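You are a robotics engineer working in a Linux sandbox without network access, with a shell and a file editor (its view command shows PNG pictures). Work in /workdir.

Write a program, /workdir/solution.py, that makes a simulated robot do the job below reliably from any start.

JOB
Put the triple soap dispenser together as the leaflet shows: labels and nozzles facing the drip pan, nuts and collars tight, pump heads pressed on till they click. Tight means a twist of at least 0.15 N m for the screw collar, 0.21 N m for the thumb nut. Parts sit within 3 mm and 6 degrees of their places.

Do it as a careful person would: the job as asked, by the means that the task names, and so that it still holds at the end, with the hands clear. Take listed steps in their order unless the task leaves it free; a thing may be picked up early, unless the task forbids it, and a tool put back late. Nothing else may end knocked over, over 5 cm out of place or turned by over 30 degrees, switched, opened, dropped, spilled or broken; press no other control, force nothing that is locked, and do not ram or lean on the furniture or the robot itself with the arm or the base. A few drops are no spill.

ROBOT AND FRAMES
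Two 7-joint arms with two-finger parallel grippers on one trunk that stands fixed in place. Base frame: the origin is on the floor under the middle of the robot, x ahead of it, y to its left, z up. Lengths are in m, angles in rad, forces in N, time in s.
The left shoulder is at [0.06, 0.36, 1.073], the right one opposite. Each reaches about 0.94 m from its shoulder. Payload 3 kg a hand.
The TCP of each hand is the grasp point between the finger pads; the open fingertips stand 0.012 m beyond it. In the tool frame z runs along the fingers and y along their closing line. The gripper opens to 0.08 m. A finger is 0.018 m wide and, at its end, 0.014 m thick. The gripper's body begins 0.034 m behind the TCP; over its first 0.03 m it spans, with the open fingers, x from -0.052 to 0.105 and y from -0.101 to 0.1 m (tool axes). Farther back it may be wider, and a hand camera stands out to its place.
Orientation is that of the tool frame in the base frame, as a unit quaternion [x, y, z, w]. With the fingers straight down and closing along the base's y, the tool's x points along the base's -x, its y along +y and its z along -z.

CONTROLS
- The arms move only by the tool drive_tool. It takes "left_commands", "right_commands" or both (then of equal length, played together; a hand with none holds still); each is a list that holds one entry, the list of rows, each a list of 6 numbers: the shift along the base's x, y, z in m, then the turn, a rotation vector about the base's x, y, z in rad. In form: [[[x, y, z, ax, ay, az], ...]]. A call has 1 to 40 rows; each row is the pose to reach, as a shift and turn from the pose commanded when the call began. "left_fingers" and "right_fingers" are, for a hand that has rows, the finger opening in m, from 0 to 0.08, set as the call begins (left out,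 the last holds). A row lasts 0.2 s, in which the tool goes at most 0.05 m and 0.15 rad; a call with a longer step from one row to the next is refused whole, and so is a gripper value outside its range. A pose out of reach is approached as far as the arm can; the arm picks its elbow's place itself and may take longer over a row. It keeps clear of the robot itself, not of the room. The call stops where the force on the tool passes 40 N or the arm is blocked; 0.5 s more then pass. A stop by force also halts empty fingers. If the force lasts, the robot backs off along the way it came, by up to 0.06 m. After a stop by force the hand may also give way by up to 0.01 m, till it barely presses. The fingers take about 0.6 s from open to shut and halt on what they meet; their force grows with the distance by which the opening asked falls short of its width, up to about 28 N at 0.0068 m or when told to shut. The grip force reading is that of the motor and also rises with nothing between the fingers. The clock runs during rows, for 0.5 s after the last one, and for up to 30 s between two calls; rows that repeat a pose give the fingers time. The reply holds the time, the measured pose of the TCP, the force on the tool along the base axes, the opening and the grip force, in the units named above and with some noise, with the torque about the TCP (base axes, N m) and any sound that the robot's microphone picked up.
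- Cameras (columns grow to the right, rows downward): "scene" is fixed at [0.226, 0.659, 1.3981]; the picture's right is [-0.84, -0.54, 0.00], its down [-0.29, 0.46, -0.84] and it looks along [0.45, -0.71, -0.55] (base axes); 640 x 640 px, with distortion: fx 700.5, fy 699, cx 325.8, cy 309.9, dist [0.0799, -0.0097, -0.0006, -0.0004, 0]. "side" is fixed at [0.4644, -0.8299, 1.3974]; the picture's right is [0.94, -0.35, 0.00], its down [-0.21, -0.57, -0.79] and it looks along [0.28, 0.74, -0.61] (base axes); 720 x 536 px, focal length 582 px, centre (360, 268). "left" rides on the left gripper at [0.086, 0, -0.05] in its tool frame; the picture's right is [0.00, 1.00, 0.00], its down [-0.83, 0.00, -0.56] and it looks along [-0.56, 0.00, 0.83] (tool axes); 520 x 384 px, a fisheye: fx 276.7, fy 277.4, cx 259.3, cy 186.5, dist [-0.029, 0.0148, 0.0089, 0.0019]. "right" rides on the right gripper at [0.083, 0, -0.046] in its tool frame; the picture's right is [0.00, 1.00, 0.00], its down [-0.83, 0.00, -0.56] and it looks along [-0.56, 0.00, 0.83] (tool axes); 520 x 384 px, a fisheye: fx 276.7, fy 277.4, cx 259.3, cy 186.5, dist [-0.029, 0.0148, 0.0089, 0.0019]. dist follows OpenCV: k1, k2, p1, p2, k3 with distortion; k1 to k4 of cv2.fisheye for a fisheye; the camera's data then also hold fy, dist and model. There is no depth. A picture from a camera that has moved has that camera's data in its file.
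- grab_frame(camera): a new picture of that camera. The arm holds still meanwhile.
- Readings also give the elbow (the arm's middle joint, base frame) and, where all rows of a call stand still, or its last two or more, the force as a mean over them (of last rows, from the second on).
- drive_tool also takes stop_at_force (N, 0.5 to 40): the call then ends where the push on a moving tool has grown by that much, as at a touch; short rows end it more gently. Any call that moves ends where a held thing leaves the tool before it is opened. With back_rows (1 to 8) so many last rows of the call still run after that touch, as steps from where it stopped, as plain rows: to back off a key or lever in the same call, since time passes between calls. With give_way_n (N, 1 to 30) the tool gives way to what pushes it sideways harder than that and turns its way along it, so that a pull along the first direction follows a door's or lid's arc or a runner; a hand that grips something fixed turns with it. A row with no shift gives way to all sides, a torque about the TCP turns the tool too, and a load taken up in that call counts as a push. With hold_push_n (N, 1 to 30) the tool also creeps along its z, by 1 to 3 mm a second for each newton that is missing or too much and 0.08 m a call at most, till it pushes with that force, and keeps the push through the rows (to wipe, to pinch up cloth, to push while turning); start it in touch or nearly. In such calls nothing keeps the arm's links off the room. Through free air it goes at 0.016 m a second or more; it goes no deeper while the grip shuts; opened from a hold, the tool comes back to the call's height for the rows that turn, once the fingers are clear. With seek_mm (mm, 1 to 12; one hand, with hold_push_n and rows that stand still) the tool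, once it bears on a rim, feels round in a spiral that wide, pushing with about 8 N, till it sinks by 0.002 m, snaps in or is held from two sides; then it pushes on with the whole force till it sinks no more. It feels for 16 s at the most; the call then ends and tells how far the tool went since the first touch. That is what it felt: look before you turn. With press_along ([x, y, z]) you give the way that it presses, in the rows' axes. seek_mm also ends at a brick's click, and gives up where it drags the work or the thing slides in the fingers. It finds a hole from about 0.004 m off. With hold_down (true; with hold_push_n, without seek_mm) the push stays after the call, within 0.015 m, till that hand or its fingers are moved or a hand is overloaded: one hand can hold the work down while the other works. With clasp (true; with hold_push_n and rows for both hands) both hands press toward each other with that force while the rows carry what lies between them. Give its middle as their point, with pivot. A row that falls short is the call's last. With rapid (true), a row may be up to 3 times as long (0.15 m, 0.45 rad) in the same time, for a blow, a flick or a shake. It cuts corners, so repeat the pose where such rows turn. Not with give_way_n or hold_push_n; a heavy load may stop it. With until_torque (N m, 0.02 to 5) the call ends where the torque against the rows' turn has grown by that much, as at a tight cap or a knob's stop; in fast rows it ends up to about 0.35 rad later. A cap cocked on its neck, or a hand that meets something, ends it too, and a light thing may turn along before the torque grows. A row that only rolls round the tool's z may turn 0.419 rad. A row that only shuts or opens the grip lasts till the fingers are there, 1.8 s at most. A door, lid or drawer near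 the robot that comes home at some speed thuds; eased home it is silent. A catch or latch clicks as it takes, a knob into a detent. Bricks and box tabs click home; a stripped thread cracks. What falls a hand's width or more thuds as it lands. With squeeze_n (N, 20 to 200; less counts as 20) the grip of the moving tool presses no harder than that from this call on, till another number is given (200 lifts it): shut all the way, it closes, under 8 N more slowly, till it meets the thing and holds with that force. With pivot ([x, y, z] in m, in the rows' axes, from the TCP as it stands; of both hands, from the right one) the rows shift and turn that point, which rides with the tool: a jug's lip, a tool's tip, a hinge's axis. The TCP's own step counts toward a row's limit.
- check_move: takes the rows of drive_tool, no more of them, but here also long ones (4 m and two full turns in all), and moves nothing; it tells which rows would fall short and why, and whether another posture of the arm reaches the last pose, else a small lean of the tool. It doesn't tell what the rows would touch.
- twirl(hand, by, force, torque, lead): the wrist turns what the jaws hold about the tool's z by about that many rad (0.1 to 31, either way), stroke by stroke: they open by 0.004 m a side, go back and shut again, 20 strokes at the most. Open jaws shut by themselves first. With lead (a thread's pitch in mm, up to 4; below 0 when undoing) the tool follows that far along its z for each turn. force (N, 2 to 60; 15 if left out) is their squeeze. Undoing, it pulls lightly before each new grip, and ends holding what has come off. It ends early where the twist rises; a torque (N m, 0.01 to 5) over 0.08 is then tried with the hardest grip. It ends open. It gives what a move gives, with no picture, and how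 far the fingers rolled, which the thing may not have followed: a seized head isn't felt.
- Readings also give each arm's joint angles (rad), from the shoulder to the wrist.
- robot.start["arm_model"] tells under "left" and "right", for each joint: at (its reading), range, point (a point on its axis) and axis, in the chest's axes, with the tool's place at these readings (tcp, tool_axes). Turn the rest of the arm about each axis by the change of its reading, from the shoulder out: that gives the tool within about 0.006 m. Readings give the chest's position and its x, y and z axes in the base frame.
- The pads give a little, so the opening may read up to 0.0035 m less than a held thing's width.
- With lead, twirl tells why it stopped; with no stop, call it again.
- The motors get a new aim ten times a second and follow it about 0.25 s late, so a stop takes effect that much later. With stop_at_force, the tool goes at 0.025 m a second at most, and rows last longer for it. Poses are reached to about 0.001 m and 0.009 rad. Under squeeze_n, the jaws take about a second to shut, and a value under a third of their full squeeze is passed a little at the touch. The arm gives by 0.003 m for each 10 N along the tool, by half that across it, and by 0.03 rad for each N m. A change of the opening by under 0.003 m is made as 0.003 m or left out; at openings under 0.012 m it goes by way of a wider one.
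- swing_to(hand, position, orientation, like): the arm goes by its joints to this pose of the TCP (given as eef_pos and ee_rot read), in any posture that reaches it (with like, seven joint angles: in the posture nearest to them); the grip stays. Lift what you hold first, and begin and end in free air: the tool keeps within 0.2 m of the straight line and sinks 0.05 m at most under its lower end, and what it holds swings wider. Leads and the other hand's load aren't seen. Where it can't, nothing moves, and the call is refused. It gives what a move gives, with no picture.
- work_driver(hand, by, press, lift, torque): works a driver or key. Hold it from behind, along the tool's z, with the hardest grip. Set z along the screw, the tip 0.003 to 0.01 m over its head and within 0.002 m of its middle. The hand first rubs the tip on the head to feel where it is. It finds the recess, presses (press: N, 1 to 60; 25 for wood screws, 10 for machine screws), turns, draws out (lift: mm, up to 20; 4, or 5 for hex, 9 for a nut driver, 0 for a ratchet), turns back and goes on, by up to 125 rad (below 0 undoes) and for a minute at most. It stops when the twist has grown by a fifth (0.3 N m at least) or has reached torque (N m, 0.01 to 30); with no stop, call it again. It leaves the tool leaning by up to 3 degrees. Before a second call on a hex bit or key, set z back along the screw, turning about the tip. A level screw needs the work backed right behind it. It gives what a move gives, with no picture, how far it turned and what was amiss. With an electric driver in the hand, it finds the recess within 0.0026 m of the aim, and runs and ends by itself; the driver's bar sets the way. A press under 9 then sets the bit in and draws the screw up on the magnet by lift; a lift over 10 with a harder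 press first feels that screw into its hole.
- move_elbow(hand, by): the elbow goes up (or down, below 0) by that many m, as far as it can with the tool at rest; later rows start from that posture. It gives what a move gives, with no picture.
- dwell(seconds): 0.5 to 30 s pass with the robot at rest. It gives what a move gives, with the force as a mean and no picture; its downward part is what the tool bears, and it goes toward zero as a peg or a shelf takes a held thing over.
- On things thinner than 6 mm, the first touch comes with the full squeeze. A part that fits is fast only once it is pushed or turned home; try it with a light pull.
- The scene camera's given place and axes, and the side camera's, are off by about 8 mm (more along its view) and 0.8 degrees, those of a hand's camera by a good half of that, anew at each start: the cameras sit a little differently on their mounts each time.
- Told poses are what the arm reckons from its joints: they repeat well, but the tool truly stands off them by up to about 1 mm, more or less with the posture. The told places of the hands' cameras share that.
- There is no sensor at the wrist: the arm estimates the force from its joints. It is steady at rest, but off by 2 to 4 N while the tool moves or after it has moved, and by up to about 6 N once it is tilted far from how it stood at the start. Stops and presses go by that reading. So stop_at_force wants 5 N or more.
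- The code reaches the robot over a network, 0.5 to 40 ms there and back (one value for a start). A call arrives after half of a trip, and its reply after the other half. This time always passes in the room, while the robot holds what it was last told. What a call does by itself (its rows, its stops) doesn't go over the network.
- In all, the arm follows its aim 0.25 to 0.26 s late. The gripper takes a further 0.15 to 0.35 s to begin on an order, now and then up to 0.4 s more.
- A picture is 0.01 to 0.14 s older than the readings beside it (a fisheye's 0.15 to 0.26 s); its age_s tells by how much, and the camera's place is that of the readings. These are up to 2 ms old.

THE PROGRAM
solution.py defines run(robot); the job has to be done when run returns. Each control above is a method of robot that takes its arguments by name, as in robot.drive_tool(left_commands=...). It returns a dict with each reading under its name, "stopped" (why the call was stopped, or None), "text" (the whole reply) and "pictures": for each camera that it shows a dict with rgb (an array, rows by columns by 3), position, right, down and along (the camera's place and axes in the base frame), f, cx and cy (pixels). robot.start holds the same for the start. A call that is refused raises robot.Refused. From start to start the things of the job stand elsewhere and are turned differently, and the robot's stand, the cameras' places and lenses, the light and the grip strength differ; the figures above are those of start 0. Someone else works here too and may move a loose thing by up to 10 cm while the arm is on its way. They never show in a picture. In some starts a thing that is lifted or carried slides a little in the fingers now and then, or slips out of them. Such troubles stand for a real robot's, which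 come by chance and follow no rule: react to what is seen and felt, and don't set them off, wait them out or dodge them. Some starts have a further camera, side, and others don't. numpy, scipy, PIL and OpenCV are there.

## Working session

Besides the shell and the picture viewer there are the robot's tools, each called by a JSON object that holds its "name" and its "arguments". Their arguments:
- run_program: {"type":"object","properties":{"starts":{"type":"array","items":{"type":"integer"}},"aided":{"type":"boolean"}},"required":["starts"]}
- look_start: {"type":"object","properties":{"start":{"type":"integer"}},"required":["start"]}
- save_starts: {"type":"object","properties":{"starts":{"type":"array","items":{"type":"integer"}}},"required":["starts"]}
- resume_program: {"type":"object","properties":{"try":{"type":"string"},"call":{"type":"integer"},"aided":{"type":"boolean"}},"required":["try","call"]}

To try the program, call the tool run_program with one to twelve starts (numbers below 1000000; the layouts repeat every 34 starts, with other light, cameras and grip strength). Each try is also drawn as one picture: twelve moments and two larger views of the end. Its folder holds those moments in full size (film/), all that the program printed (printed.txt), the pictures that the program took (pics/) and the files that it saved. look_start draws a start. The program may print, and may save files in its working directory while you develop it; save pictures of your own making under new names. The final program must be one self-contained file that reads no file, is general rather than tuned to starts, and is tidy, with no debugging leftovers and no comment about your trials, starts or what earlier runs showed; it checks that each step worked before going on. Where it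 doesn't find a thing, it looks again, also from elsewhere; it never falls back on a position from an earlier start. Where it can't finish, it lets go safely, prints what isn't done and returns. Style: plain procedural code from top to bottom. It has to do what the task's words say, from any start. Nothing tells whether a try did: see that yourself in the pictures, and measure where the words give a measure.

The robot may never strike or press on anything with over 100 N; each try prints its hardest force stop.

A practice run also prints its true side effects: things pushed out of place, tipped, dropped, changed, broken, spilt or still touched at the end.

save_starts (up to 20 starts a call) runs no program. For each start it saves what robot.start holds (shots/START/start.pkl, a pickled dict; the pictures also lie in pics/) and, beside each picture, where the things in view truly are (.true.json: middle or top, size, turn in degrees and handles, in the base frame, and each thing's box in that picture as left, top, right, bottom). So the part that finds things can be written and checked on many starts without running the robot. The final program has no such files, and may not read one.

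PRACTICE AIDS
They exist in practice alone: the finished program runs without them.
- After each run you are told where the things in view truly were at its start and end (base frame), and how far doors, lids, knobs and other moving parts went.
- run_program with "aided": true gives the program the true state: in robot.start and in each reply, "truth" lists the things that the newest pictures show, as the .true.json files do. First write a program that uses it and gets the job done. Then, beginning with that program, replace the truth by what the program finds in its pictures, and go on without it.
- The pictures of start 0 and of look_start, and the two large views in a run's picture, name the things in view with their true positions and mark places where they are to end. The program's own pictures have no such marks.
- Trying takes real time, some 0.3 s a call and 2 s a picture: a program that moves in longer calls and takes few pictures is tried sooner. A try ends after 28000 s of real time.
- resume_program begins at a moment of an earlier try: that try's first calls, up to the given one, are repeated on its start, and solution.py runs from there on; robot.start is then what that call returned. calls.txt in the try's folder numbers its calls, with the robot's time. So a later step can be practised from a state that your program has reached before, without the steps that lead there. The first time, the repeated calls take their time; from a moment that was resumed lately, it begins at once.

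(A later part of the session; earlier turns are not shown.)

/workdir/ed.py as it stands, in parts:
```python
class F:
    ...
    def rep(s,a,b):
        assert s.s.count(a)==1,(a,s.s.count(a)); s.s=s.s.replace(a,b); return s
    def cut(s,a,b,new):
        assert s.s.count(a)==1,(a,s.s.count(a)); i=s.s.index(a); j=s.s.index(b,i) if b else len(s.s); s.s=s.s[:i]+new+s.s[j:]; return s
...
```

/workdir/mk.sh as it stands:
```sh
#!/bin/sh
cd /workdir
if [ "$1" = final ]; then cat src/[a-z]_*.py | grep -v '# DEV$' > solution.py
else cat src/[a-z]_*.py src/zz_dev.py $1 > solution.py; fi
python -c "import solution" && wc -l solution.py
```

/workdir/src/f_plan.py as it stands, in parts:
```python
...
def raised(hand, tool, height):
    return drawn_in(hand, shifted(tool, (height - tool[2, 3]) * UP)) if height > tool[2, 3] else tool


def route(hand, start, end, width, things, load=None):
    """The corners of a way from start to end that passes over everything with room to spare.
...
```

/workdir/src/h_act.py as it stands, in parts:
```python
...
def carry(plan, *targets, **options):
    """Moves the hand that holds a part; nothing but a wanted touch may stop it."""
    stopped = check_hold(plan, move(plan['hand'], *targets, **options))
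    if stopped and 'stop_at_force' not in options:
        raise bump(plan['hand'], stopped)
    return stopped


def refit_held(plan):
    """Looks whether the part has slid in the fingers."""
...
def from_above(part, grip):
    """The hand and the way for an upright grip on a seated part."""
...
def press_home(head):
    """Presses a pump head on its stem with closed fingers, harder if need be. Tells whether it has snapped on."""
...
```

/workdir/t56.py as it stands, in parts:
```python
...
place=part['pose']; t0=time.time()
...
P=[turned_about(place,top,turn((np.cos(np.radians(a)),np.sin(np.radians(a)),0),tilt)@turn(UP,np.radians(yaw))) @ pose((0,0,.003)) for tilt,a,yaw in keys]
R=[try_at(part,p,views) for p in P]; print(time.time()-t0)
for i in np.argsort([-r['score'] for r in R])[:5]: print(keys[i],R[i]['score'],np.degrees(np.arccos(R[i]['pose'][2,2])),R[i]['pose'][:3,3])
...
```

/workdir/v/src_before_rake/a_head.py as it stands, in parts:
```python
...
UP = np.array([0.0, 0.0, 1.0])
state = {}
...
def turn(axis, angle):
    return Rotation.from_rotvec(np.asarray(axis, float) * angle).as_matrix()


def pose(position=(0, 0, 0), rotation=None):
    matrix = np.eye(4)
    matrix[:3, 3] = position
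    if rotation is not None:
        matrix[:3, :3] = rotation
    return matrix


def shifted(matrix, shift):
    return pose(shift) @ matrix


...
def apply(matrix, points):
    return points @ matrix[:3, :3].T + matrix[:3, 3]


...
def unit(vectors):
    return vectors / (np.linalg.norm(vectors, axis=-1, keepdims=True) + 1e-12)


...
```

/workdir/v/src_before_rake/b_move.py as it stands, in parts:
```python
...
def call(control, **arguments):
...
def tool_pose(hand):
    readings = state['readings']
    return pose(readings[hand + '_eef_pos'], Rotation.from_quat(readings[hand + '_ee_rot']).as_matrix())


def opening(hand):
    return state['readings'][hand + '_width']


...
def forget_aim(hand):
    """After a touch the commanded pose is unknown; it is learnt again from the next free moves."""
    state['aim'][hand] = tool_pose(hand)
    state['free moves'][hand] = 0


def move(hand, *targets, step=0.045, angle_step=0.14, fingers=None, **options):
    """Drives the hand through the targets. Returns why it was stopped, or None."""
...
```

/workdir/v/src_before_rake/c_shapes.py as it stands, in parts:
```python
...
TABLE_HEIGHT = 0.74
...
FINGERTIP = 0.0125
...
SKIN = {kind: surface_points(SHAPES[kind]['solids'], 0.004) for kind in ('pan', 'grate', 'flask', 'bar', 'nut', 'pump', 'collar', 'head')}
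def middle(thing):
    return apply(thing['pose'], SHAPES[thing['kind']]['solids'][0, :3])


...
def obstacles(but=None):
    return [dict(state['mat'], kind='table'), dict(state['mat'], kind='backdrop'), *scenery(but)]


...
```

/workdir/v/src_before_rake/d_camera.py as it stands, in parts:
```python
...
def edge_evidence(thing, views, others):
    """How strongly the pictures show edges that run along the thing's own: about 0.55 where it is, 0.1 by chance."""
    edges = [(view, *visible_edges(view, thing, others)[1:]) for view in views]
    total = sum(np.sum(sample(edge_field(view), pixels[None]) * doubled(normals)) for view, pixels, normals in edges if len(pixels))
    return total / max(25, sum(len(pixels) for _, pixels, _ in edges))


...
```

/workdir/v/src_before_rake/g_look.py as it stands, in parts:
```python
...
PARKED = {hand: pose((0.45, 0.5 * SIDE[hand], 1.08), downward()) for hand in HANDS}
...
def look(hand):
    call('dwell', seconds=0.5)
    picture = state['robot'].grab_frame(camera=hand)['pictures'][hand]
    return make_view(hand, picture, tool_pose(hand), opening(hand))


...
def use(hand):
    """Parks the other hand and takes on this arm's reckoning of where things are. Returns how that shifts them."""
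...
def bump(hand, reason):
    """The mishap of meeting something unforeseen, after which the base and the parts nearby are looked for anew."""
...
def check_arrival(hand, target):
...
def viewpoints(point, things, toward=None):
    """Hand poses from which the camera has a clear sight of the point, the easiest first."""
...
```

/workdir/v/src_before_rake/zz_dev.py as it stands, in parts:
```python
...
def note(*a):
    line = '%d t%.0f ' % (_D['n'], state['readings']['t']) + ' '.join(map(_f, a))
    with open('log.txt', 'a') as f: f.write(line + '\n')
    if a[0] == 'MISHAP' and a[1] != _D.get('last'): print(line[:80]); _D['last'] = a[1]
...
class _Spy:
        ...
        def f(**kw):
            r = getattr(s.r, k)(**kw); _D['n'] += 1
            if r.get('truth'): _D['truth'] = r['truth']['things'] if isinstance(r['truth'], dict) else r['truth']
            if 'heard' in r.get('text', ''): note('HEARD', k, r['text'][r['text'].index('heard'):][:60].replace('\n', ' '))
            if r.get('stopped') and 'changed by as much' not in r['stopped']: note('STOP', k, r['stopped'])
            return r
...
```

View /workdir/v/o.png

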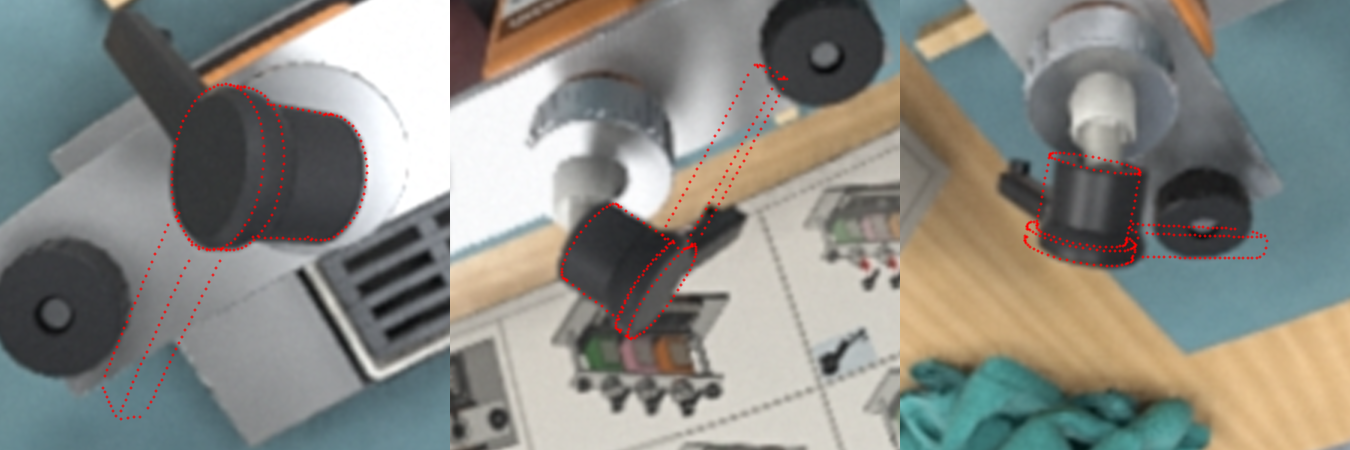

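```bash
cd /workdir; python - <<'EOF'
s=open('t56.py').read()
a=s.index('keys=');b=s.index('R=[try_at')
s=s[:a]+'''keys=[(tilt,yaw) for tilt in (.45,.9) for yaw in range(0,360,15)]
P=[place@pose((0,0,.006),turn(UP,np.radians(yaw))@turn((0,1,0),-tilt))@pose((0,0,-.003)) for tilt,yaw in keys]
'''+s[b:]
open('t56.py','w').write(s)
EOF
python t56.py 032_start102 800,806,811; python t56.py 032_start102 835,841,846 | head -4; grep -l "found head" runs/02[5-8]_*/log.txt | head -20; grep -h -B3 "head is not where" runs/02[5-8]_*/log.txt runs/031*/log.txt | grep -c sought
```

```text
9.539443492889404
(0.9, 210) 0.2530003646689092 53.67513687977485 [ 0.7629 -0.0295  0.9038]
(0.9, 240) 0.21077768726924564 52.47313621872247 [ 0.7646 -0.0302  0.905 ]
(0.9, 225) 0.2093043475355032 52.807486850567024 [ 0.7642 -0.03    0.905 ]
(0.45, 225) 0.2013638123528191 45.95795404267844 [ 0.7639 -0.0292  0.9025]
(0.9, 0) 0.1405348404942375 52.87451937498057 [ 0.778  -0.0227  0.9052]
0.26227626366438705 [-0.61   0.512  0.605 -0.002 -0.164 -0.829  0.535 -0.002  0.775  0.227  0.59   0.002]
0.26469945416848945 [-0.612  0.512  0.603 -0.002 -0.163 -0.827  0.537 -0.002  0.774  0.23   0.59   0.002]
0.26534377990482666 [-0.614  0.509  0.603 -0.002 -0.163 -0.83   0.534 -0.001  0.772  0.229  0.593  0.002]
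(np.float64(1.8855661289546772), 'right', 0.0233, True, array([ 0.0587,  0.022 , -0.998 ]))
2.1730051040649414
(0.9, 300) 0.057833120186496015 53.74529547660888 [ 0.7667 -0.0304  0.9046]
(0.9, 315) 0.02438168976210707 51.8691124756643 [ 0.7675 -0.0299  0.9057]
(0.9, 0) 0.010049088767370993 55.22639458389771 [ 0.7662 -0.0272  0.9021]
runs/026_start10/log.txt
runs/026_start11/log.txt
runs/026_start13/log.txt
runs/026_start14/log.txt
runs/026_start15/log.txt
runs/026_start16/log.txt
runs/026_start17/log.txt
runs/026_start26/log.txt
runs/026_start30/log.txt
runs/026_start33/log.txt
runs/026_start7/log.txt
runs/026_start8/log.txt
runs/027_start1/log.txt
runs/027_start12/log.txt
runs/027_start18/log.txt
runs/027_start20/log.txt
runs/027_start22/log.txt
runs/027_start24/log.txt
runs/027_start29/log.txt
runs/027_start31/log.txt
1
```

```bash
cd /workdir; cp -r src v/src_032; cat > e.py <<'EOF'
from ed import F
with F('g') as f:
    f.cut('def unwind(hand):', 'def viewpoints(', '''def wound_up(hand):
    """Whether the arm has fallen short, or its shoulder or wrist has flipped over."""
    joints = state['readings'][hand + '_joint angles']
    return state['tangled'] or abs(joints[0]) > 2.2 or joints[5] < 0


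def unwind(hand):
    """Swings the arm, high above the table, back to its parking place and its usual posture."""
    tool = tool_pose(hand)
    note('UNWIND', hand, state['tangled'], bool(state['carrying']), str(state['readings'][hand + '_joint angles']))  # DEV
    move(hand, raised(hand, tool, PARKED[hand][2, 3]), pose((0.5, tool[1, 3], PARKED[hand][2, 3]), tool[:3, :3]))
    call('swing_to', hand=hand, position=PARKED[hand][:3, 3].tolist(), orientation=[0, 1, 0, 0], like=[0, -0.5, 0, 2.4, 0, 1.2, 0])
    forget_aim(hand)
    state['tangled'] = False


def pass_over(hand, target, width, things, go_to, load=None):
    """Takes the hand over the things to the target, corner by corner; it starts afresh once if the arm winds itself up."""
    for last_try in (False, True):
        if wound_up(hand):
            unwind(hand)
        for corner in route(hand, tool_pose(hand), target, width, things, load):
            go_to(corner)
            if wound_up(hand) and not last_try:
                break
        else:
            break
    check_arrival(hand, target)


def travel(hand, target, fingers=None):
    """Takes the empty hand to the target, gently where it comes down low."""
    def go_to(corner):
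        gently = {'stop_at_force': 10} if corner[2, 3] < min(state['aim'][hand][2, 3] - 0.005, TABLE_HEIGHT + 0.17) else {}
        stopped = move(hand, corner, fingers=fingers, **gently)
        if stopped:
            raise bump(hand, stopped)

    target = shifted(target, use(hand))
    pass_over(hand, target, max(opening(hand), fingers or 0), obstacles(), go_to)


''')
with F('h') as f:
    f.rep('''    for corner in route(hand, tool_pose(hand), above, opening(hand), obstacles(part), apply(plan['held'], SKIN[kind])):
        carry(plan, corner, step=0.03)
    check_arrival(hand, above)
''','''    pass_over(hand, above, opening(hand), obstacles(part), lambda corner: carry(plan, corner, step=0.03), apply(plan['held'], SKIN[kind]))
''')
    f.rep('''    if share < (0.2 if part['doubted'] else 0.3) or colour < 0.3 and edge_evidence(trial, views, others) < 0.18:
''','''    unsure = share < 0.3 or np.linalg.norm(middle(trial) - middle(part)) > 0.01
    if share < 0.2 or unsure and not part['doubted'] or colour < 0.3 and edge_evidence(trial, views, others) < 0.18:
''')
    f.rep('''def press_home(head):
    """Presses a pump head on its stem with closed fingers, harder if need be. Tells whether it has snapped on."""
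    hand, way = from_above(head, dict(tool=pose((0, 0, 0.02 + FINGERTIP)), open=0))
''','''def press_home(head, seat):
    """Presses a pump head down from the height of its seat, harder if need be. Tells whether it has snapped on."""
    loose = dict(head, pose=shifted(head['pose'], (seat - head['pose'][2, 3]) * UP))
    hand, way = from_above(loose, dict(tool=pose((0, 0, 0.02 + FINGERTIP)), open=0))
''')
    f.rep("0.005 < sunk < 0.009", "0.0045 < sunk < 0.009")
    f.rep("home = press_home(part) if", "home = press_home(part, support['pose'][2, 3] + offset[2]) if")
EOF
PYTHONPATH=. python e.py; cat ed.py; grep -n "def viewpoints" -B3 -A2 src/g_look.py; grep -h "confirm" runs/029_*/log.txt runs/032_*/log.txt | python -c "
import sys,re,numpy as np
for l in sys.stdin:
    v=np.array(re.findall(r'\[(.*?)\]',l)[0].split(),float)
    if np.linalg.norm(v)>5: print(l[:100].strip())"
```

```text
class F:
    def __init__(s,name):
        import glob; s.f=glob.glob('/workdir/src/%s_*.py'%name)[0]; s.s=open(s.f).read()
    def rep(s,a,b):
        assert s.s.count(a)==1,(a,s.s.count(a)); s.s=s.s.replace(a,b); return s
    def cut(s,a,b,new):
        assert s.s.count(a)==1,(a,s.s.count(a)); i=s.s.index(a); j=s.s.index(b,i) if b else len(s.s); s.s=s.s[:i]+new+s.s[j:]; return s
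    def __enter__(s): return s
    def __exit__(s,t,*a):
        if t is None: open(s.f,'w').write(s.s)
95-    pass_over(hand, target, max(opening(hand), fingers or 0), obstacles(), go_to)
96-
97-
98:def viewpoints(point, things, toward=None):
99-    """Hand poses from which the camera has a clear sight of the point, the easiest first."""
100-    found = []
675 t1567 confirm collar 0.52 0.97 0.43 [7.8 -2.2 -0.4] TRUTH(err [34.5 138.4 1.1] tilt 89/0)
866 t1796 confirm head 0.70 0.90 0.46 [0.1 0.6 -5.0]
88 t178 confirm pan 0.45 0.19 0.36 [-16.0 3.6 -0.7]
```

```bash
cd /workdir; cat > scan.py <<'EOF'


_put_down = put_down
_SC = {'k': 0, 'seen': set()}
def put_down(plan, place, way, snug):
    hand, part, kind = plan['hand'], plan['part'], plan['part']['kind']
    if kind != 'head' or not snug or part['number'] in _SC['seen']:
        return _put_down(plan, place, way, snug)
    _SC['seen'].add(part['number']); _SC['k'] += 1
    step = 0.002 if (_SC['k'] + int(1000 * state['bias']['right'][0] * 1e3)) % 2 else 0.004
    rise = (way['lifted'] - way['tool'])[2, 3] + 0.002
    def tool_at(height, aside=(0, 0)):
        return shifted(place, (*aside, height)) @ np.linalg.inv(plan['held'])
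    def miss():
        return (tool_pose(hand) @ plan['held'] - place)[:3, 3]
    above = shifted(tool_at(0), (way['out'] - way['tool'])[:3, 3])
    pass_over(hand, above, opening(hand), obstacles(part), lambda corner: carry(plan, corner, step=0.03), apply(plan['held'], SKIN[kind]))
    refit_held(plan)
    carry(plan, tool_at(rise), step=0.015, stop_at_force=8)
    look(hand); note('SCAN0', step, 1000 * miss())
    ey = unit(tool_pose(hand)[:2, 1]); ex = np.array([ey[1], -ey[0]])
    if ex @ tool_pose(hand)[:2, 0] < 0: ex = -ex
    live = {(1, 0): 1, (-1, 0): 1, (0, 1): 1, (0, -1): 1}
    for r in (0, 1.25, 2.5, 3.75):
        for d in (list(live) if r else [(0, 0)]):
            if r and not live[d]: continue
            aside = r * (d[0] * ex + d[1] * ey) / 1000
            carry(plan, tool_at(rise, aside), step=0.01)
            before = miss()
            carry(plan, tool_at(-0.005, aside), step=step, stop_at_force=6)
            m = miss(); f = state['readings'][hand + '_ft_force']
            note('SCAN', r * d[0], r * d[1], 'pre %.1f %.1f' % (1000 * before[:2] @ ex, 1000 * before[:2] @ ey), 'end %.1f %.1f %.1f' % (1000 * m[:2] @ ex, 1000 * m[:2] @ ey, 1000 * m[2]), f)
            carry(plan, shifted(tool_pose(hand), (rise - m[2]) * UP), step=0.01)
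            if m[2] > 0.0042:
                if r: live[d] = 0
                carry(plan, tool_at(rise), step=0.01)
                look(hand)
    carry(plan, tool_at(rise), step=0.01)
    look(hand); note('SCAN1', 1000 * miss())
    return _put_down(plan, place, way, snug)
EOF
./mk.sh scan.py; python t10.py 17 | tail -2 | cut -c1-200
```

```text
1986 solution.py
== 17 0.0
pan l0>0:0.1 | grat l12>12s:1.5 l0>0:0.4 | park r23>23s:2.1 | body l12>12:0.6 | cond l0>0:0.2 | sham l0>0s:4.1 l55>35s:2.5 l0>0:0.0 (3s)| bar r0>0:0.6 | nut r0>0:0.1 | nut r24>24:1.3 | pump r12>12:0.7
```

{"name": "run_program", "arguments": {"starts": [102,108,111,121,125,129,48,60,67,50], "aided": true}}

```text
start 102: the program ran to its end; ended at 2073 s after 1045 calls; force stops 0; side effects: none; picture: runs/033_start102/film.png
truly, at the start (base frame, m): shampoo flask middle [0.854, 0.127, 0.807], turned -107.0 degrees; dip tube pump middle [0.654, -0.323, 0.818], turned -90.0 degrees; conditioner flask middle [0.68, 0.339, 0.764], turned -4.0 degrees; dip tube pump middle [0.72, -0.323, 0.818], turned -90.0 degrees; body wash flask middle [0.719, 0.107, 0.807], turned -154.0 degrees; dip tube pump middle [0.786, -0.323, 0.818], turned -90.0 degrees; lock bar middle [0.848, -0.1, 0.764], turned -90.0 degrees; drip pan middle [0.605, 0.0, 0.758], turned -90.0 degrees; drip grate middle [0.605, -0.214, 0.773], turned -90.0 degrees; screw collar middle [0.636, 0.201, 0.757], turned -60.0 degrees; pump head middle [0.631, -0.442, 0.759], turned -103.0 degrees; screw collar middle [0.739, 0.268, 0.757], turned 119.0 degrees; pump head middle [0.727, -0.401, 0.759], turned -177.0 degrees; screw collar middle [0.804, 0.227, 0.757], turned -163.0 degrees; pump head middle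 [0.81, -0.39, 0.759], turned -90.0 degrees; thumb nut middle [0.669, -0.38, 0.757], turned 27.0 degrees
truly, at the end (base frame, m): shampoo flask middle [0.765, -0.029, 0.819], turned -90.0 degrees; dip tube pump middle [0.765, -0.029, 0.842], turned -168.0 degrees; conditioner flask middle [0.764, -0.099, 0.819], turned -90.0 degrees; dip tube pump middle [0.764, -0.099, 0.842], turned 126.0 degrees; body wash flask middle [0.763, -0.169, 0.819], turned -90.0 degrees; dip tube pump middle [0.764, -0.168, 0.842], turned -178.0 degrees; lock bar middle [0.763, -0.099, 0.856], turned 90.0 degrees; drip pan middle [0.701, -0.098, 0.77], turned -90.0 degrees; drip grate middle [0.701, -0.097, 0.779], turned 90.0 degrees; screw collar middle [0.763, -0.169, 0.873], turned 52.0 degrees; pump head middle [0.744, -0.098, 0.905], turned -93.0 degrees; screw collar middle [0.765, -0.029, 0.874], turned -140.0 degrees; pump head middle [0.745, -0.028, 0.905], turned -92.0 degrees; screw collar middle [0.764, -0.099, 0.873], turned 176.0 degrees; pump head middle [0.743, -0.168, 0.905], turned -92.0 degrees; thumb nut middle [0.764, 0.03, 0.868], turned -98.0 degrees
seated 17 calls 1045 real 3801

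start 108: the program ran to its end; ended at 1717 s after 822 calls; force stops 0; side effects: none; picture: runs/033_start108/film.png
truly, at the start (base frame, m): shampoo flask middle [0.709, 0.44, 0.764], turned -128.0 degrees; dip tube pump middle [0.654, -0.223, 0.818], turned -90.0 degrees; conditioner flask middle [0.635, 0.225, 0.807], turned -96.0 degrees; dip tube pump middle [0.72, -0.223, 0.818], turned -90.0 degrees; body wash flask middle [0.716, 0.203, 0.807], turned 54.0 degrees; dip tube pump middle [0.786, -0.223, 0.818], turned -90.0 degrees; lock bar middle [0.848, 0.0, 0.764], turned -90.0 degrees; drip pan middle [0.605, 0.1, 0.758], turned -90.0 degrees; drip grate middle [0.605, -0.114, 0.773], turned -90.0 degrees; screw collar middle [0.65, 0.305, 0.757], turned -72.0 degrees; pump head middle [0.63, -0.29, 0.759], turned -90.0 degrees; screw collar middle [0.822, 0.245, 0.757], turned 137.0 degrees; pump head middle [0.709, -0.296, 0.759], turned 75.0 degrees; screw collar middle [0.82, 0.315, 0.757], turned -90.0 degrees; pump head middle [0.81, -0.29, 0.759], turned -90.0 degrees; thumb nut middle [0.717, -0.372, 0.757], turned -18.0 degrees
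truly, at the end (base frame, m): shampoo flask middle [0.764, 0.071, 0.819], turned -90.0 degrees; dip tube pump middle [0.766, 0.071, 0.842], turned 135.0 degrees; conditioner flask middle [0.764, 0.0, 0.819], turned -90.0 degrees; dip tube pump middle [0.765, 0.001, 0.842], turned 179.0 degrees; body wash flask middle [0.764, -0.07, 0.819], turned -90.0 degrees; dip tube pump middle [0.766, -0.158, 0.758], turned -58.0 degrees; lock bar middle [0.764, 0.0, 0.856], turned 90.0 degrees; drip pan middle [0.703, 0.0, 0.77], turned -90.0 degrees; drip grate middle [0.704, -0.001, 0.779], turned -90.0 degrees; screw collar middle [0.65, 0.305, 0.757], turned -72.0 degrees; pump head middle [0.63, -0.29, 0.759], turned -90.0 degrees; screw collar middle [0.822, 0.245, 0.757], turned 137.0 degrees; pump head middle [0.709, -0.296, 0.759], turned 75.0 degrees; screw collar middle [0.82, 0.315, 0.757], turned -90.0 degrees; pump head middle [0.81, -0.29, 0.759], turned -90.0 degrees; thumb nut middle [0.765, 0.13, 0.868], turned -63.0 degrees
170 t277 MISHAP the body wash slipped out of the fingers
492 t1083 MISHAP the pump slipped out of the fingers
508 t1101 MISHAP there is no way to move the pump
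Stopped because there is no way to move the pump. Not in place: collar, collar, collar, pump, head, head, head.
seated 10 calls 822 real 2447

start 111: the program ran to its end; ended at 1785 s after 937 calls; force stops 0; side effects: none; picture: runs/033_start111/film.png
truly, at the start (base frame, m): shampoo flask middle [0.816, 0.455, 0.798], turned 39.0 degrees; dip tube pump middle [0.654, -0.223, 0.818], turned -90.0 degrees; conditioner flask middle [0.764, 0.21, 0.807], turned -165.0 degrees; dip tube pump middle [0.72, -0.223, 0.818], turned -90.0 degrees; body wash flask middle [0.667, 0.412, 0.798], turned -3.0 degrees; dip tube pump middle [0.786, -0.223, 0.818], turned -90.0 degrees; lock bar middle [0.848, 0.0, 0.764], turned -90.0 degrees; drip pan middle [0.605, 0.1, 0.758], turned -90.0 degrees; drip grate middle [0.605, -0.114, 0.773], turned -90.0 degrees; screw collar middle [0.66, 0.315, 0.757], turned -90.0 degrees; pump head middle [0.63, -0.29, 0.759], turned -90.0 degrees; screw collar middle [0.711, 0.318, 0.757], turned -7.0 degrees; pump head middle [0.72, -0.29, 0.759], turned -90.0 degrees; screw collar middle [0.787, 0.299, 0.757], turned -2.0 degrees; pump head middle [0.81, -0.29, 0.759], turned -90.0 degrees; thumb nut middle [0.67, -0.352, 0.757], turned -9.0 degrees
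truly, at the end (base frame, m): shampoo flask middle [0.764, 0.069, 0.819], turned -90.0 degrees; dip tube pump middle [0.764, 0.069, 0.842], turned -162.0 degrees; conditioner flask middle [0.763, 0.0, 0.819], turned -90.0 degrees; dip tube pump middle [0.763, -0.001, 0.842], turned -85.0 degrees; body wash flask middle [0.764, -0.071, 0.819], turned -90.0 degrees; dip tube pump middle [0.764, -0.071, 0.842], turned 130.0 degrees; lock bar middle [0.763, -0.001, 0.856], turned 90.0 degrees; drip pan middle [0.701, 0.0, 0.77], turned -90.0 degrees; drip grate middle [0.701, -0.001, 0.779], turned -90.0 degrees; screw collar middle [0.764, 0.069, 0.874], turned -119.0 degrees; pump head middle [0.744, -0.071, 0.905], turned -90.0 degrees; screw collar middle [0.764, -0.071, 0.874], turned 104.0 degrees; pump head middle [0.744, 0.069, 0.905], turned -91.0 degrees; screw collar middle [0.763, 0.0, 0.874], turned -27.0 degrees; pump head middle [0.743, 0.0, 0.905], turned -92.0 degrees; thumb nut middle [0.764, -0.13, 0.868], turned -105.0 degrees
seated 17 calls 937 real 3246

start 121: the program ran to its end; ended at 2272 s after 1251 calls; force stops 0; side effects: none; picture: runs/033_start121/film.png
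truly, at the start (base frame, m): shampoo flask middle [0.8, 0.424, 0.807], turned 5.0 degrees; dip tube pump middle [0.654, -0.173, 0.818], turned -90.0 degrees; conditioner flask middle [0.61, 0.491, 0.764], turned 73.0 degrees; dip tube pump middle [0.72, -0.173, 0.818], turned -90.0 degrees; body wash flask middle [0.728, 0.275, 0.807], turned -87.0 degrees; dip tube pump middle [0.786, -0.173, 0.818], turned -90.0 degrees; lock bar middle [0.848, 0.05, 0.764], turned -90.0 degrees; drip pan middle [0.605, 0.15, 0.758], turned -90.0 degrees; drip grate middle [0.605, -0.064, 0.773], turned -90.0 degrees; screw collar middle [0.643, 0.341, 0.757], turned -62.0 degrees; pump head middle [0.63, -0.24, 0.759], turned -90.0 degrees; screw collar middle [0.738, 0.396, 0.757], turned -74.0 degrees; pump head middle [0.778, -0.323, 0.759], turned 4.0 degrees; screw collar middle [0.834, 0.342, 0.757], turned 140.0 degrees; pump head middle [0.81, -0.24, 0.759], turned -90.0 degrees; thumb nut middle [0.674, -0.294, 0.757], turned -177.0 degrees
truly, at the end (base frame, m): shampoo flask middle [0.765, 0.121, 0.819], turned -90.0 degrees; dip tube pump middle [0.765, 0.121, 0.842], turned 156.0 degrees; conditioner flask middle [0.765, 0.049, 0.819], turned -90.0 degrees; dip tube pump middle [0.765, 0.05, 0.842], turned 169.0 degrees; body wash flask middle [0.766, -0.02, 0.819], turned -90.0 degrees; dip tube pump middle [0.765, -0.02, 0.842], turned -149.0 degrees; lock bar middle [0.765, 0.05, 0.856], turned -90.0 degrees; drip pan middle [0.704, 0.051, 0.77], turned -90.0 degrees; drip grate middle [0.704, 0.05, 0.779], turned -89.0 degrees; screw collar middle [0.765, 0.121, 0.874], turned -115.0 degrees; pump head middle [0.745, -0.019, 0.905], turned -92.0 degrees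; screw collar middle [0.765, 0.049, 0.873], turned 160.0 degrees; pump head middle [0.745, 0.121, 0.905], turned -90.0 degrees; screw collar middle [0.766, -0.02, 0.876], turned 51.0 degrees; pump head middle [0.745, 0.05, 0.905], turned -91.0 degrees; thumb nut middle [0.765, -0.08, 0.868], turned -73.0 degrees
90 t170 MISHAP the fingers met something on their way to the pan
179 t294 MISHAP the bar slipped out of the fingers
230 t363 MISHAP the body wash slipped out of the fingers
353 t566 MISHAP the fingers did not close on the conditioner
969 t1922 MISHAP the head is not where it was
seated 17 calls 1251 real 3824

start 125: the program ran to its end; ended at 1833 s after 948 calls; force stops 0; side effects: none; picture: runs/033_start125/film.png
truly, at the start (base frame, m): shampoo flask middle [0.832, 0.442, 0.764], turned -9.0 degrees; dip tube pump middle [0.654, -0.223, 0.818], turned -90.0 degrees; conditioner flask middle [0.635, 0.225, 0.807], turned -96.0 degrees; dip tube pump middle [0.72, -0.223, 0.818], turned -90.0 degrees; body wash flask middle [0.728, 0.225, 0.807], turned -87.0 degrees; dip tube pump middle [0.786, -0.223, 0.818], turned -90.0 degrees; lock bar middle [0.848, 0.0, 0.764], turned -90.0 degrees; drip pan middle [0.605, 0.1, 0.758], turned -90.0 degrees; drip grate middle [0.605, -0.114, 0.773], turned -90.0 degrees; screw collar middle [0.66, 0.315, 0.757], turned -90.0 degrees; pump head middle [0.652, -0.329, 0.759], turned -74.0 degrees; screw collar middle [0.755, 0.329, 0.757], turned -89.0 degrees; pump head middle [0.732, -0.287, 0.759], turned -12.0 degrees; screw collar middle [0.689, 0.369, 0.757], turned -22.0 degrees; pump head middle [0.81, -0.29, 0.759], turned -90.0 degrees; thumb nut middle [0.717, -0.372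, 0.757], turned 130.0 degrees
truly, at the end (base frame, m): shampoo flask middle [0.765, 0.069, 0.819], turned -90.0 degrees; dip tube pump middle [0.765, 0.069, 0.842], turned -148.0 degrees; conditioner flask middle [0.765, -0.001, 0.819], turned -90.0 degrees; dip tube pump middle [0.764, -0.001, 0.842], turned -90.0 degrees; body wash flask middle [0.765, -0.071, 0.819], turned -90.0 degrees; dip tube pump middle [0.765, -0.071, 0.842], turned 124.0 degrees; lock bar middle [0.764, -0.001, 0.856], turned 90.0 degrees; drip pan middle [0.702, 0.001, 0.77], turned -90.0 degrees; drip grate middle [0.701, 0.0, 0.779], turned -90.0 degrees; screw collar middle [0.765, 0.069, 0.873], turned 177.0 degrees; pump head middle [0.744, 0.001, 0.905], turned -94.0 degrees; screw collar middle [0.765, -0.071, 0.873], turned -87.0 degrees; pump head middle [0.745, 0.069, 0.905], turned -91.0 degrees; screw collar middle [0.765, -0.001, 0.874], turned 178.0 degrees; pump head middle [0.745, -0.07, 0.905], turned -92.0 degrees; thumb nut middle [0.764, -0.13, 0.868], turned 91.0 degrees
seated 17 calls 948 real 3311

start 129: the program ran to its end; ended at 1901 s after 1000 calls; force stops 0; side effects: none; picture: runs/033_start129/film.png
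truly, at the start (base frame, m): shampoo flask middle [0.82, 0.225, 0.807], turned -86.0 degrees; dip tube pump middle [0.654, -0.223, 0.818], turned -90.0 degrees; conditioner flask middle [0.739, 0.196, 0.807], turned 5.0 degrees; dip tube pump middle [0.72, -0.223, 0.818], turned -90.0 degrees; body wash flask middle [0.807, 0.449, 0.764], turned -164.0 degrees; dip tube pump middle [0.786, -0.223, 0.818], turned -90.0 degrees; lock bar middle [0.848, 0.0, 0.764], turned -90.0 degrees; drip pan middle [0.605, 0.1, 0.758], turned -90.0 degrees; drip grate middle [0.605, -0.114, 0.773], turned -90.0 degrees; screw collar middle [0.686, 0.288, 0.757], turned -29.0 degrees; pump head middle [0.63, -0.29, 0.759], turned -90.0 degrees; screw collar middle [0.714, 0.355, 0.757], turned 142.0 degrees; pump head middle [0.72, -0.29, 0.759], turned -90.0 degrees; screw collar middle [0.828, 0.294, 0.757], turned -8.0 degrees; pump head middle [0.81, -0.29, 0.759], turned -90.0 degrees; thumb nut middle [0.696, -0.364, 0.757], turned -54.0 degrees
truly, at the end (base frame, m): shampoo flask middle [0.765, 0.07, 0.819], turned -90.0 degrees; dip tube pump middle [0.765, 0.071, 0.842], turned -168.0 degrees; conditioner flask middle [0.765, 0.0, 0.819], turned -90.0 degrees; dip tube pump middle [0.765, -0.001, 0.842], turned -82.0 degrees; body wash flask middle [0.765, -0.07, 0.819], turned -91.0 degrees; dip tube pump middle [0.765, -0.071, 0.842], turned -160.0 degrees; lock bar middle [0.765, 0.001, 0.856], turned 90.0 degrees; drip pan middle [0.703, 0.001, 0.77], turned -90.0 degrees; drip grate middle [0.703, 0.001, 0.779], turned -90.0 degrees; screw collar middle [0.765, 0.07, 0.874], turned -117.0 degrees; pump head middle [0.745, -0.071, 0.905], turned -89.0 degrees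; screw collar middle [0.765, 0.0, 0.873], turned 115.0 degrees; pump head middle [0.745, -0.001, 0.905], turned -90.0 degrees; screw collar middle [0.765, -0.07, 0.873], turned 12.0 degrees; pump head middle [0.745, 0.07, 0.905], turned -90.0 degrees; thumb nut middle [0.765, -0.13, 0.868], turned -11.0 degrees
250 t393 MISHAP the label is on another side
seated 17 calls 1000 real 3361

start 48: the program ran to its end; ended at 1921 s after 1008 calls; force stops 0; side effects: none; picture: runs/033_start48/film.png
truly, at the start (base frame, m): shampoo flask middle [0.819, 0.459, 0.764], turned 78.0 degrees; dip tube pump middle [0.654, -0.223, 0.818], turned -90.0 degrees; conditioner flask middle [0.731, 0.24, 0.807], turned 179.0 degrees; dip tube pump middle [0.72, -0.223, 0.818], turned -90.0 degrees; body wash flask middle [0.707, 0.43, 0.798], turned 26.0 degrees; dip tube pump middle [0.786, -0.223, 0.818], turned -90.0 degrees; lock bar middle [0.848, 0.0, 0.764], turned -90.0 degrees; drip pan middle [0.556, 0.187, 0.757], turned -96.0 degrees; drip grate middle [0.605, -0.114, 0.773], turned -90.0 degrees; screw collar middle [0.814, 0.246, 0.757], turned -118.0 degrees; pump head middle [0.64, -0.35, 0.759], turned 120.0 degrees; screw collar middle [0.72, 0.358, 0.757], turned -113.0 degrees; pump head middle [0.723, -0.268, 0.759], turned -93.0 degrees; screw collar middle [0.766, 0.303, 0.757], turned 3.0 degrees; pump head middle [0.81, -0.29, 0.759], turned -90.0 degrees; thumb nut middle [0.738, -0.327, 0.757], turned 5.0 degrees
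truly, at the end (base frame, m): shampoo flask middle [0.765, 0.07, 0.819], turned -90.0 degrees; dip tube pump middle [0.766, 0.071, 0.842], turned -174.0 degrees; conditioner flask middle [0.765, 0.0, 0.819], turned -90.0 degrees; dip tube pump middle [0.764, -0.001, 0.842], turned -101.0 degrees; body wash flask middle [0.765, -0.07, 0.819], turned -90.0 degrees; dip tube pump middle [0.766, -0.07, 0.842], turned 152.0 degrees; lock bar middle [0.765, -0.001, 0.856], turned 90.0 degrees; drip pan middle [0.702, -0.001, 0.77], turned -90.0 degrees; drip grate middle [0.703, -0.001, 0.779], turned -90.0 degrees; screw collar middle [0.765, -0.07, 0.874], turned -52.0 degrees; pump head middle [0.746, 0.071, 0.905], turned -89.0 degrees; screw collar middle [0.765, 0.0, 0.874], turned -135.0 degrees; pump head middle [0.746, -0.068, 0.905], turned -94.0 degrees; screw collar middle [0.765, 0.07, 0.873], turned -117.0 degrees; pump head middle [0.744, 0.0, 0.905], turned -92.0 degrees; thumb nut middle [0.765, -0.13, 0.868], turned -52.0 degrees
seated 17 calls 1008 real 3479

start 60: the program ran to its end; ended at 2046 s after 1053 calls; force stops 0; side effects: none; picture: runs/033_start60/film.png
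truly, at the start (base frame, m): shampoo flask middle [0.862, 0.192, 0.807], turned 153.0 degrees; dip tube pump middle [0.654, -0.223, 0.818], turned -90.0 degrees; conditioner flask middle [0.635, 0.225, 0.807], turned -96.0 degrees; dip tube pump middle [0.72, -0.223, 0.818], turned -90.0 degrees; body wash flask middle [0.741, 0.219, 0.807], turned 158.0 degrees; dip tube pump middle [0.786, -0.223, 0.818], turned -90.0 degrees; lock bar middle [0.848, 0.0, 0.764], turned -90.0 degrees; drip pan middle [0.605, 0.1, 0.758], turned -90.0 degrees; drip grate middle [0.605, -0.114, 0.773], turned -90.0 degrees; screw collar middle [0.629, 0.368, 0.757], turned 45.0 degrees; pump head middle [0.626, -0.362, 0.759], turned -125.0 degrees; screw collar middle [0.728, 0.345, 0.757], turned -146.0 degrees; pump head middle [0.734, -0.286, 0.759], turned -50.0 degrees; screw collar middle [0.808, 0.314, 0.757], turned -20.0 degrees; pump head middle [0.81, -0.29, 0.759], turned -90.0 degrees; thumb nut middle [0.72, -0.35, 0.757], turned -90.0 degrees
truly, at the end (base frame, m): shampoo flask middle [0.765, 0.071, 0.819], turned -90.0 degrees; dip tube pump middle [0.764, 0.071, 0.842], turned -9.0 degrees; conditioner flask middle [0.765, 0.0, 0.819], turned -90.0 degrees; dip tube pump middle [0.765, 0.0, 0.842], turned 44.0 degrees; body wash flask middle [0.764, -0.069, 0.819], turned -90.0 degrees; dip tube pump middle [0.765, -0.069, 0.842], turned 134.0 degrees; lock bar middle [0.765, 0.001, 0.856], turned 90.0 degrees; drip pan middle [0.703, 0.001, 0.77], turned -90.0 degrees; drip grate middle [0.702, -0.001, 0.779], turned -90.0 degrees; screw collar middle [0.765, 0.0, 0.873], turned -110.0 degrees; pump head middle [0.744, 0.07, 0.905], turned -89.0 degrees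; screw collar middle [0.765, 0.071, 0.874], turned 100.0 degrees; pump head middle [0.745, -0.069, 0.905], turned -90.0 degrees; screw collar middle [0.764, -0.069, 0.873], turned -62.0 degrees; pump head middle [0.745, 0.0, 0.905], turned -91.0 degrees; thumb nut middle [0.765, -0.13, 0.868], turned 148.0 degrees
119 t206 MISHAP the grate slipped out of the fingers
174 t296 MISHAP there is no way to move the bar
seated 17 calls 1053 real 3758

start 67: the program ran to its end; ended at 1971 s after 1042 calls; force stops 0; side effects: none; picture: runs/033_start67/film.png
truly, at the start (base frame, m): shampoo flask middle [0.773, 0.457, 0.764], turned -103.0 degrees; dip tube pump middle [0.654, -0.223, 0.818], turned -90.0 degrees; conditioner flask middle [0.635, 0.225, 0.807], turned -96.0 degrees; dip tube pump middle [0.72, -0.223, 0.818], turned -90.0 degrees; body wash flask middle [0.728, 0.209, 0.807], turned 68.0 degrees; dip tube pump middle [0.786, -0.223, 0.818], turned -90.0 degrees; lock bar middle [0.848, 0.0, 0.764], turned -90.0 degrees; drip pan middle [0.605, 0.1, 0.758], turned -90.0 degrees; drip grate middle [0.605, -0.114, 0.773], turned -90.0 degrees; screw collar middle [0.652, 0.343, 0.757], turned 146.0 degrees; pump head middle [0.63, -0.29, 0.759], turned -90.0 degrees; screw collar middle [0.76, 0.309, 0.757], turned 54.0 degrees; pump head middle [0.72, -0.29, 0.759], turned -90.0 degrees; screw collar middle [0.821, 0.272, 0.757], turned -46.0 degrees; pump head middle [0.635, -0.343, 0.759], turned -56.0 degrees; thumb nut middle [0.805, -0.304, 0.757], turned 78.0 degrees
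truly, at the end (base frame, m): shampoo flask middle [0.765, 0.07, 0.819], turned -90.0 degrees; dip tube pump middle [0.764, 0.07, 0.842], turned -144.0 degrees; conditioner flask middle [0.765, 0.0, 0.819], turned -90.0 degrees; dip tube pump middle [0.765, 0.001, 0.842], turned -128.0 degrees; body wash flask middle [0.765, -0.07, 0.819], turned -90.0 degrees; dip tube pump middle [0.765, -0.07, 0.842], turned -169.0 degrees; lock bar middle [0.765, -0.001, 0.856], turned 90.0 degrees; drip pan middle [0.703, 0.0, 0.77], turned -90.0 degrees; drip grate middle [0.703, 0.001, 0.779], turned -90.0 degrees; screw collar middle [0.765, 0.07, 0.873], turned 57.0 degrees; pump head middle [0.745, -0.069, 0.905], turned -92.0 degrees; screw collar middle [0.765, 0.0, 0.873], turned -68.0 degrees; pump head middle [0.745, 0.001, 0.905], turned -91.0 degrees; screw collar middle [0.765, -0.07, 0.873], turned 0.0 degrees; pump head middle [0.744, 0.07, 0.905], turned -89.0 degrees; thumb nut middle [0.764, 0.13, 0.868], turned 19.0 degrees
216 t344 MISHAP the shampoo slipped out of the fingers
seated 17 calls 1042 real 3492

start 50: the program ran to its end; ended at 2002 s after 1007 calls; force stops 0; side effects: none; picture: runs/033_start50/film.png
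truly, at the start (base frame, m): shampoo flask middle [0.837, 0.513, 0.798], turned 175.0 degrees; dip tube pump middle [0.654, -0.123, 0.818], turned -90.0 degrees; conditioner flask middle [0.635, 0.325, 0.807], turned -96.0 degrees; dip tube pump middle [0.72, -0.123, 0.818], turned -90.0 degrees; body wash flask middle [0.72, 0.339, 0.807], turned -108.0 degrees; dip tube pump middle [0.786, -0.123, 0.818], turned -90.0 degrees; lock bar middle [0.848, 0.1, 0.764], turned -90.0 degrees; drip pan middle [0.55, 0.224, 0.755], turned -90.0 degrees; drip grate middle [0.605, -0.014, 0.773], turned -90.0 degrees; screw collar middle [0.637, 0.401, 0.757], turned 46.0 degrees; pump head middle [0.63, -0.19, 0.759], turned -90.0 degrees; screw collar middle [0.83, 0.363, 0.757], turned -142.0 degrees; pump head middle [0.641, -0.261, 0.759], turned -52.0 degrees; screw collar middle [0.66, 0.464, 0.757], turned -72.0 degrees; pump head middle [0.794, -0.189, 0.759], turned 64.0 degrees; thumb nut middle [0.708, -0.191, 0.757], turned -117.0 degrees
truly, at the end (base frame, m): shampoo flask middle [0.765, 0.17, 0.819], turned -90.0 degrees; dip tube pump middle [0.764, 0.17, 0.842], turned -170.0 degrees; conditioner flask middle [0.765, 0.1, 0.819], turned -90.0 degrees; dip tube pump middle [0.765, 0.1, 0.842], turned 163.0 degrees; body wash flask middle [0.764, 0.03, 0.819], turned -90.0 degrees; dip tube pump middle [0.764, 0.03, 0.842], turned -130.0 degrees; lock bar middle [0.766, 0.101, 0.856], turned 90.0 degrees; drip pan middle [0.703, 0.099, 0.77], turned -90.0 degrees; drip grate middle [0.703, 0.1, 0.779], turned -90.0 degrees; screw collar middle [0.765, 0.1, 0.873], turned -49.0 degrees; pump head middle [0.745, 0.101, 0.905], turned -91.0 degrees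; screw collar middle [0.765, 0.17, 0.873], turned 96.0 degrees; pump head middle [0.744, 0.169, 0.905], turned -88.0 degrees; screw collar middle [0.764, 0.03, 0.873], turned -133.0 degrees; pump head middle [0.744, 0.03, 0.905], turned -90.0 degrees; thumb nut middle [0.765, 0.23, 0.868], turned 173.0 degrees
seated 17 calls 1007 real 3530
```

```bash
cd /workdir
cat > t58.py <<'EOF'
import glob,re,math,collections
import numpy as np
for f in sorted(glob.glob('runs/033_start*/log.txt')):
    cur=None
    for l in open(f):
        w=l.split()
        if len(w)<3: continue
        if w[2]=='PLAN' and w[3]=='head':
            v=re.findall(r'\[(.*?)\]',l); z=float(v[1].split()[2]); g=f"{w[4][0]}{w[-1][2:5]}/{round(math.degrees(math.acos(-z)))}"
        if w[2]=='SCAN0': cur=collections.defaultdict(str); step=w[3]
        elif cur is not None:
            if w[2]=='SCAN':
                x,y=float(w[3]),float(w[4]); k='0' if x==y==0 else '+x' if x>0 else '-x' if x<0 else '+y' if y>0 else '-y'
                cur[k]+=' %.0f'%float(w[11])+'*'*(float(w[11])>4.2)
            elif w[2]=='HEARD': cur['h']+=w[5][:2]
            elif w[2]=='STOP': cur['h']+='F'
            elif w[2]=='held': cur['piv']=re.findall(r'\[(.*?)\]',l)[1].split()[1]
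            elif w[2]=='lowered': print(f.split('/')[1][-3:],g,step[-1],'|'.join(k+v for k,v in cur.items()),'=>',w[4]); cur=None
EOF
python t58.py; grep -h "UNWIND\|SHORT" runs/033*/log.txt | cut -c1-120; grep -n "twirl collar\|home collar\|lowered collar\|sought collar" runs/033_start121/log.txt | cut -c1-100
```

```text
102 r023/0 4 0 0|+x 0 -2 5*|-x -1 -1 -1|+y -1 5*|-y -1 5*|piv-1.4 => 0.42
102 r062/0 2 0 -1|+x -1 3 4|-x -1 6*|+y -1 6*|-y -1 6*|piv-0.5 => 0.20
102 r062/12 4 0 1|+x 1 5*|-x 1 7*|+y 0 0 0|-y 7*|piv-4.6 => 4.37
111 r062/12 2 0 2|+x 2 2 5*|-x 1 7*|+y 2 6*|-y 5*|piv-4.4 => 1.65
111 r062/12 4 0 0|+x 1 7*|-x 0 0 4*|+y 0 -0 6*|-y 7*|piv-0.062 => 0.81
111 r062/12 2 0 1|+x 1 1 7*|-x 0 8*|+y 1 2 1|-y 7*|piv-3.2 => 0.08113
121 r008/12 2 0 1|+x 2 -2 -2|-x 0 5*|+y 1 5*|-y 1 4|piv0.980 => 7.54
121 r062/12 4 0 2|+x -0 -0 6*|-x 2 7*|+y 0 1 7*|-y 4 6*|piv-4.0 => 1.13
121 r062/12 2 0 2|+x 2 1 6*|-x 4 2 5*|+y 2 6*|-y 3 5*|piv2.6 => 3.01
125 r008/0 2 0 9*|+x 7*|-x 7*|+y 8*|-y 7*|piv0.101 => 5.43
125 r062/0 4 0 1|+x -1 -2 -2|-x -0 4*|+y -2 4 4|-y 3 4 4|piv-0.6 => -0.39
125 r062/12 2 0 1|+x 2 4 7*|-x 7*|+y 3 4 3|-y 7*|piv0.736 => 0.59
129 r062/18 4 0 1|+x 1 5*|-x 7*|+y 2 3 1|-y 6*|piv-0.391 => 0.31
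129 r062/12 2 0 1|+x 4 4 6*|-x 1 1 7*|+y 2 4 7*|-y 6*|piv-3.5 => 1.05
129 r062/12 4 0 7*|+x 7*|-x 4 3 8*|+y 4 4 4|-y 7*|piv-0.594 => 5.52
t48 r023/12 4 0 -0|+x 4*|-x 1 2 -0|+y 1 5*|-y 5*|piv1.3 => 5.43
t48 r062/12 2 0 -0|+x 0 6*|-x 1 2 6*|+y 0 1 6*|-y -0 6*|piv-1.4 => 1.09
t48 r062/24 4 0 0|+x 2 4 7*|-x 5*|+y 2 2 0|-y 0 7*|piv1.1 => 5.24
t50 l023/0 2 0 2|+x 2 7*|-x 3 2 2|+y 5*|-y 1 7*|piv2.4 => -0.12
t50 r062/18 4 0 0|+x 3 3 6*|-x 2 7*|+y 2 2 6*|-y 1 7*|piv0.425 => 0.47
t50 r023/24 2 0 3|+x 4 3 4|-x 3 8*|+y 3 8*|-y 3 8*|piv-0.770 => 8.23
t60 r008/0 4 0 -1|+x 0 1 2|-x -0 3 3|+y -0 -0 -1|-y -0 3 3|piv0.0167 => -1.38
t60 r062/12 2 0 3|+x 3 3 2|-x 6*|+y 5*|-y 6*|piv0.421 => 7.28
t60 r062/45 4 0 -0|+x 4 2 2|-x 1 8*|+y 0 7*|-y 0 7*|piv-2.1 => 5.76
t67 r008/0 4 0 2|+x 3 2 5*|-x 6*|+y 3 6*|-y 2 1 6*|piv-1.067 => 1.39
t67 r062/12 2 0 1|+x 2 0 6*|-x 2 7*|+y 2 3 6*|-y 1 6*|piv-5.0 => 2.25
t67 r062/12 4 0 1|+x 0 1 6*|-x 7*|+y 2 6*|-y 0 6*|piv1.3 => 0.19
195:736 t1448 lowered collar 1.38 True [0.0000 0.0000]
199:751 t1504 twirl collar  10.00 [0.0 0.9 -3.8]
201:753 t1521 twirl collar torque asked for 1.99 [0.6 1.6 -6.2]
204:770 t1540 home collar True 0.84
210:789 t1572 lowered collar 0.92 True [0.0000 0.0000]
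214:804 t1629 twirl collar  10.00 [-1.7 3.2 -4.4]
216:806 t1647 twirl collar torque asked for 2.37 [-0.9 2.5 -6.3]
219:823 t1668 home collar True 0.47
225:842 t1696 lowered collar 0.87 True [0.0000 0.0000]
229:857 t1752 twirl collar  10.00 [-1.6 1.7 -4.3]
231:859 t1770 twirl collar torque asked for 2.27 [0.0 1.6 -5.2]
234:876 t1789 home collar True 1.32
```

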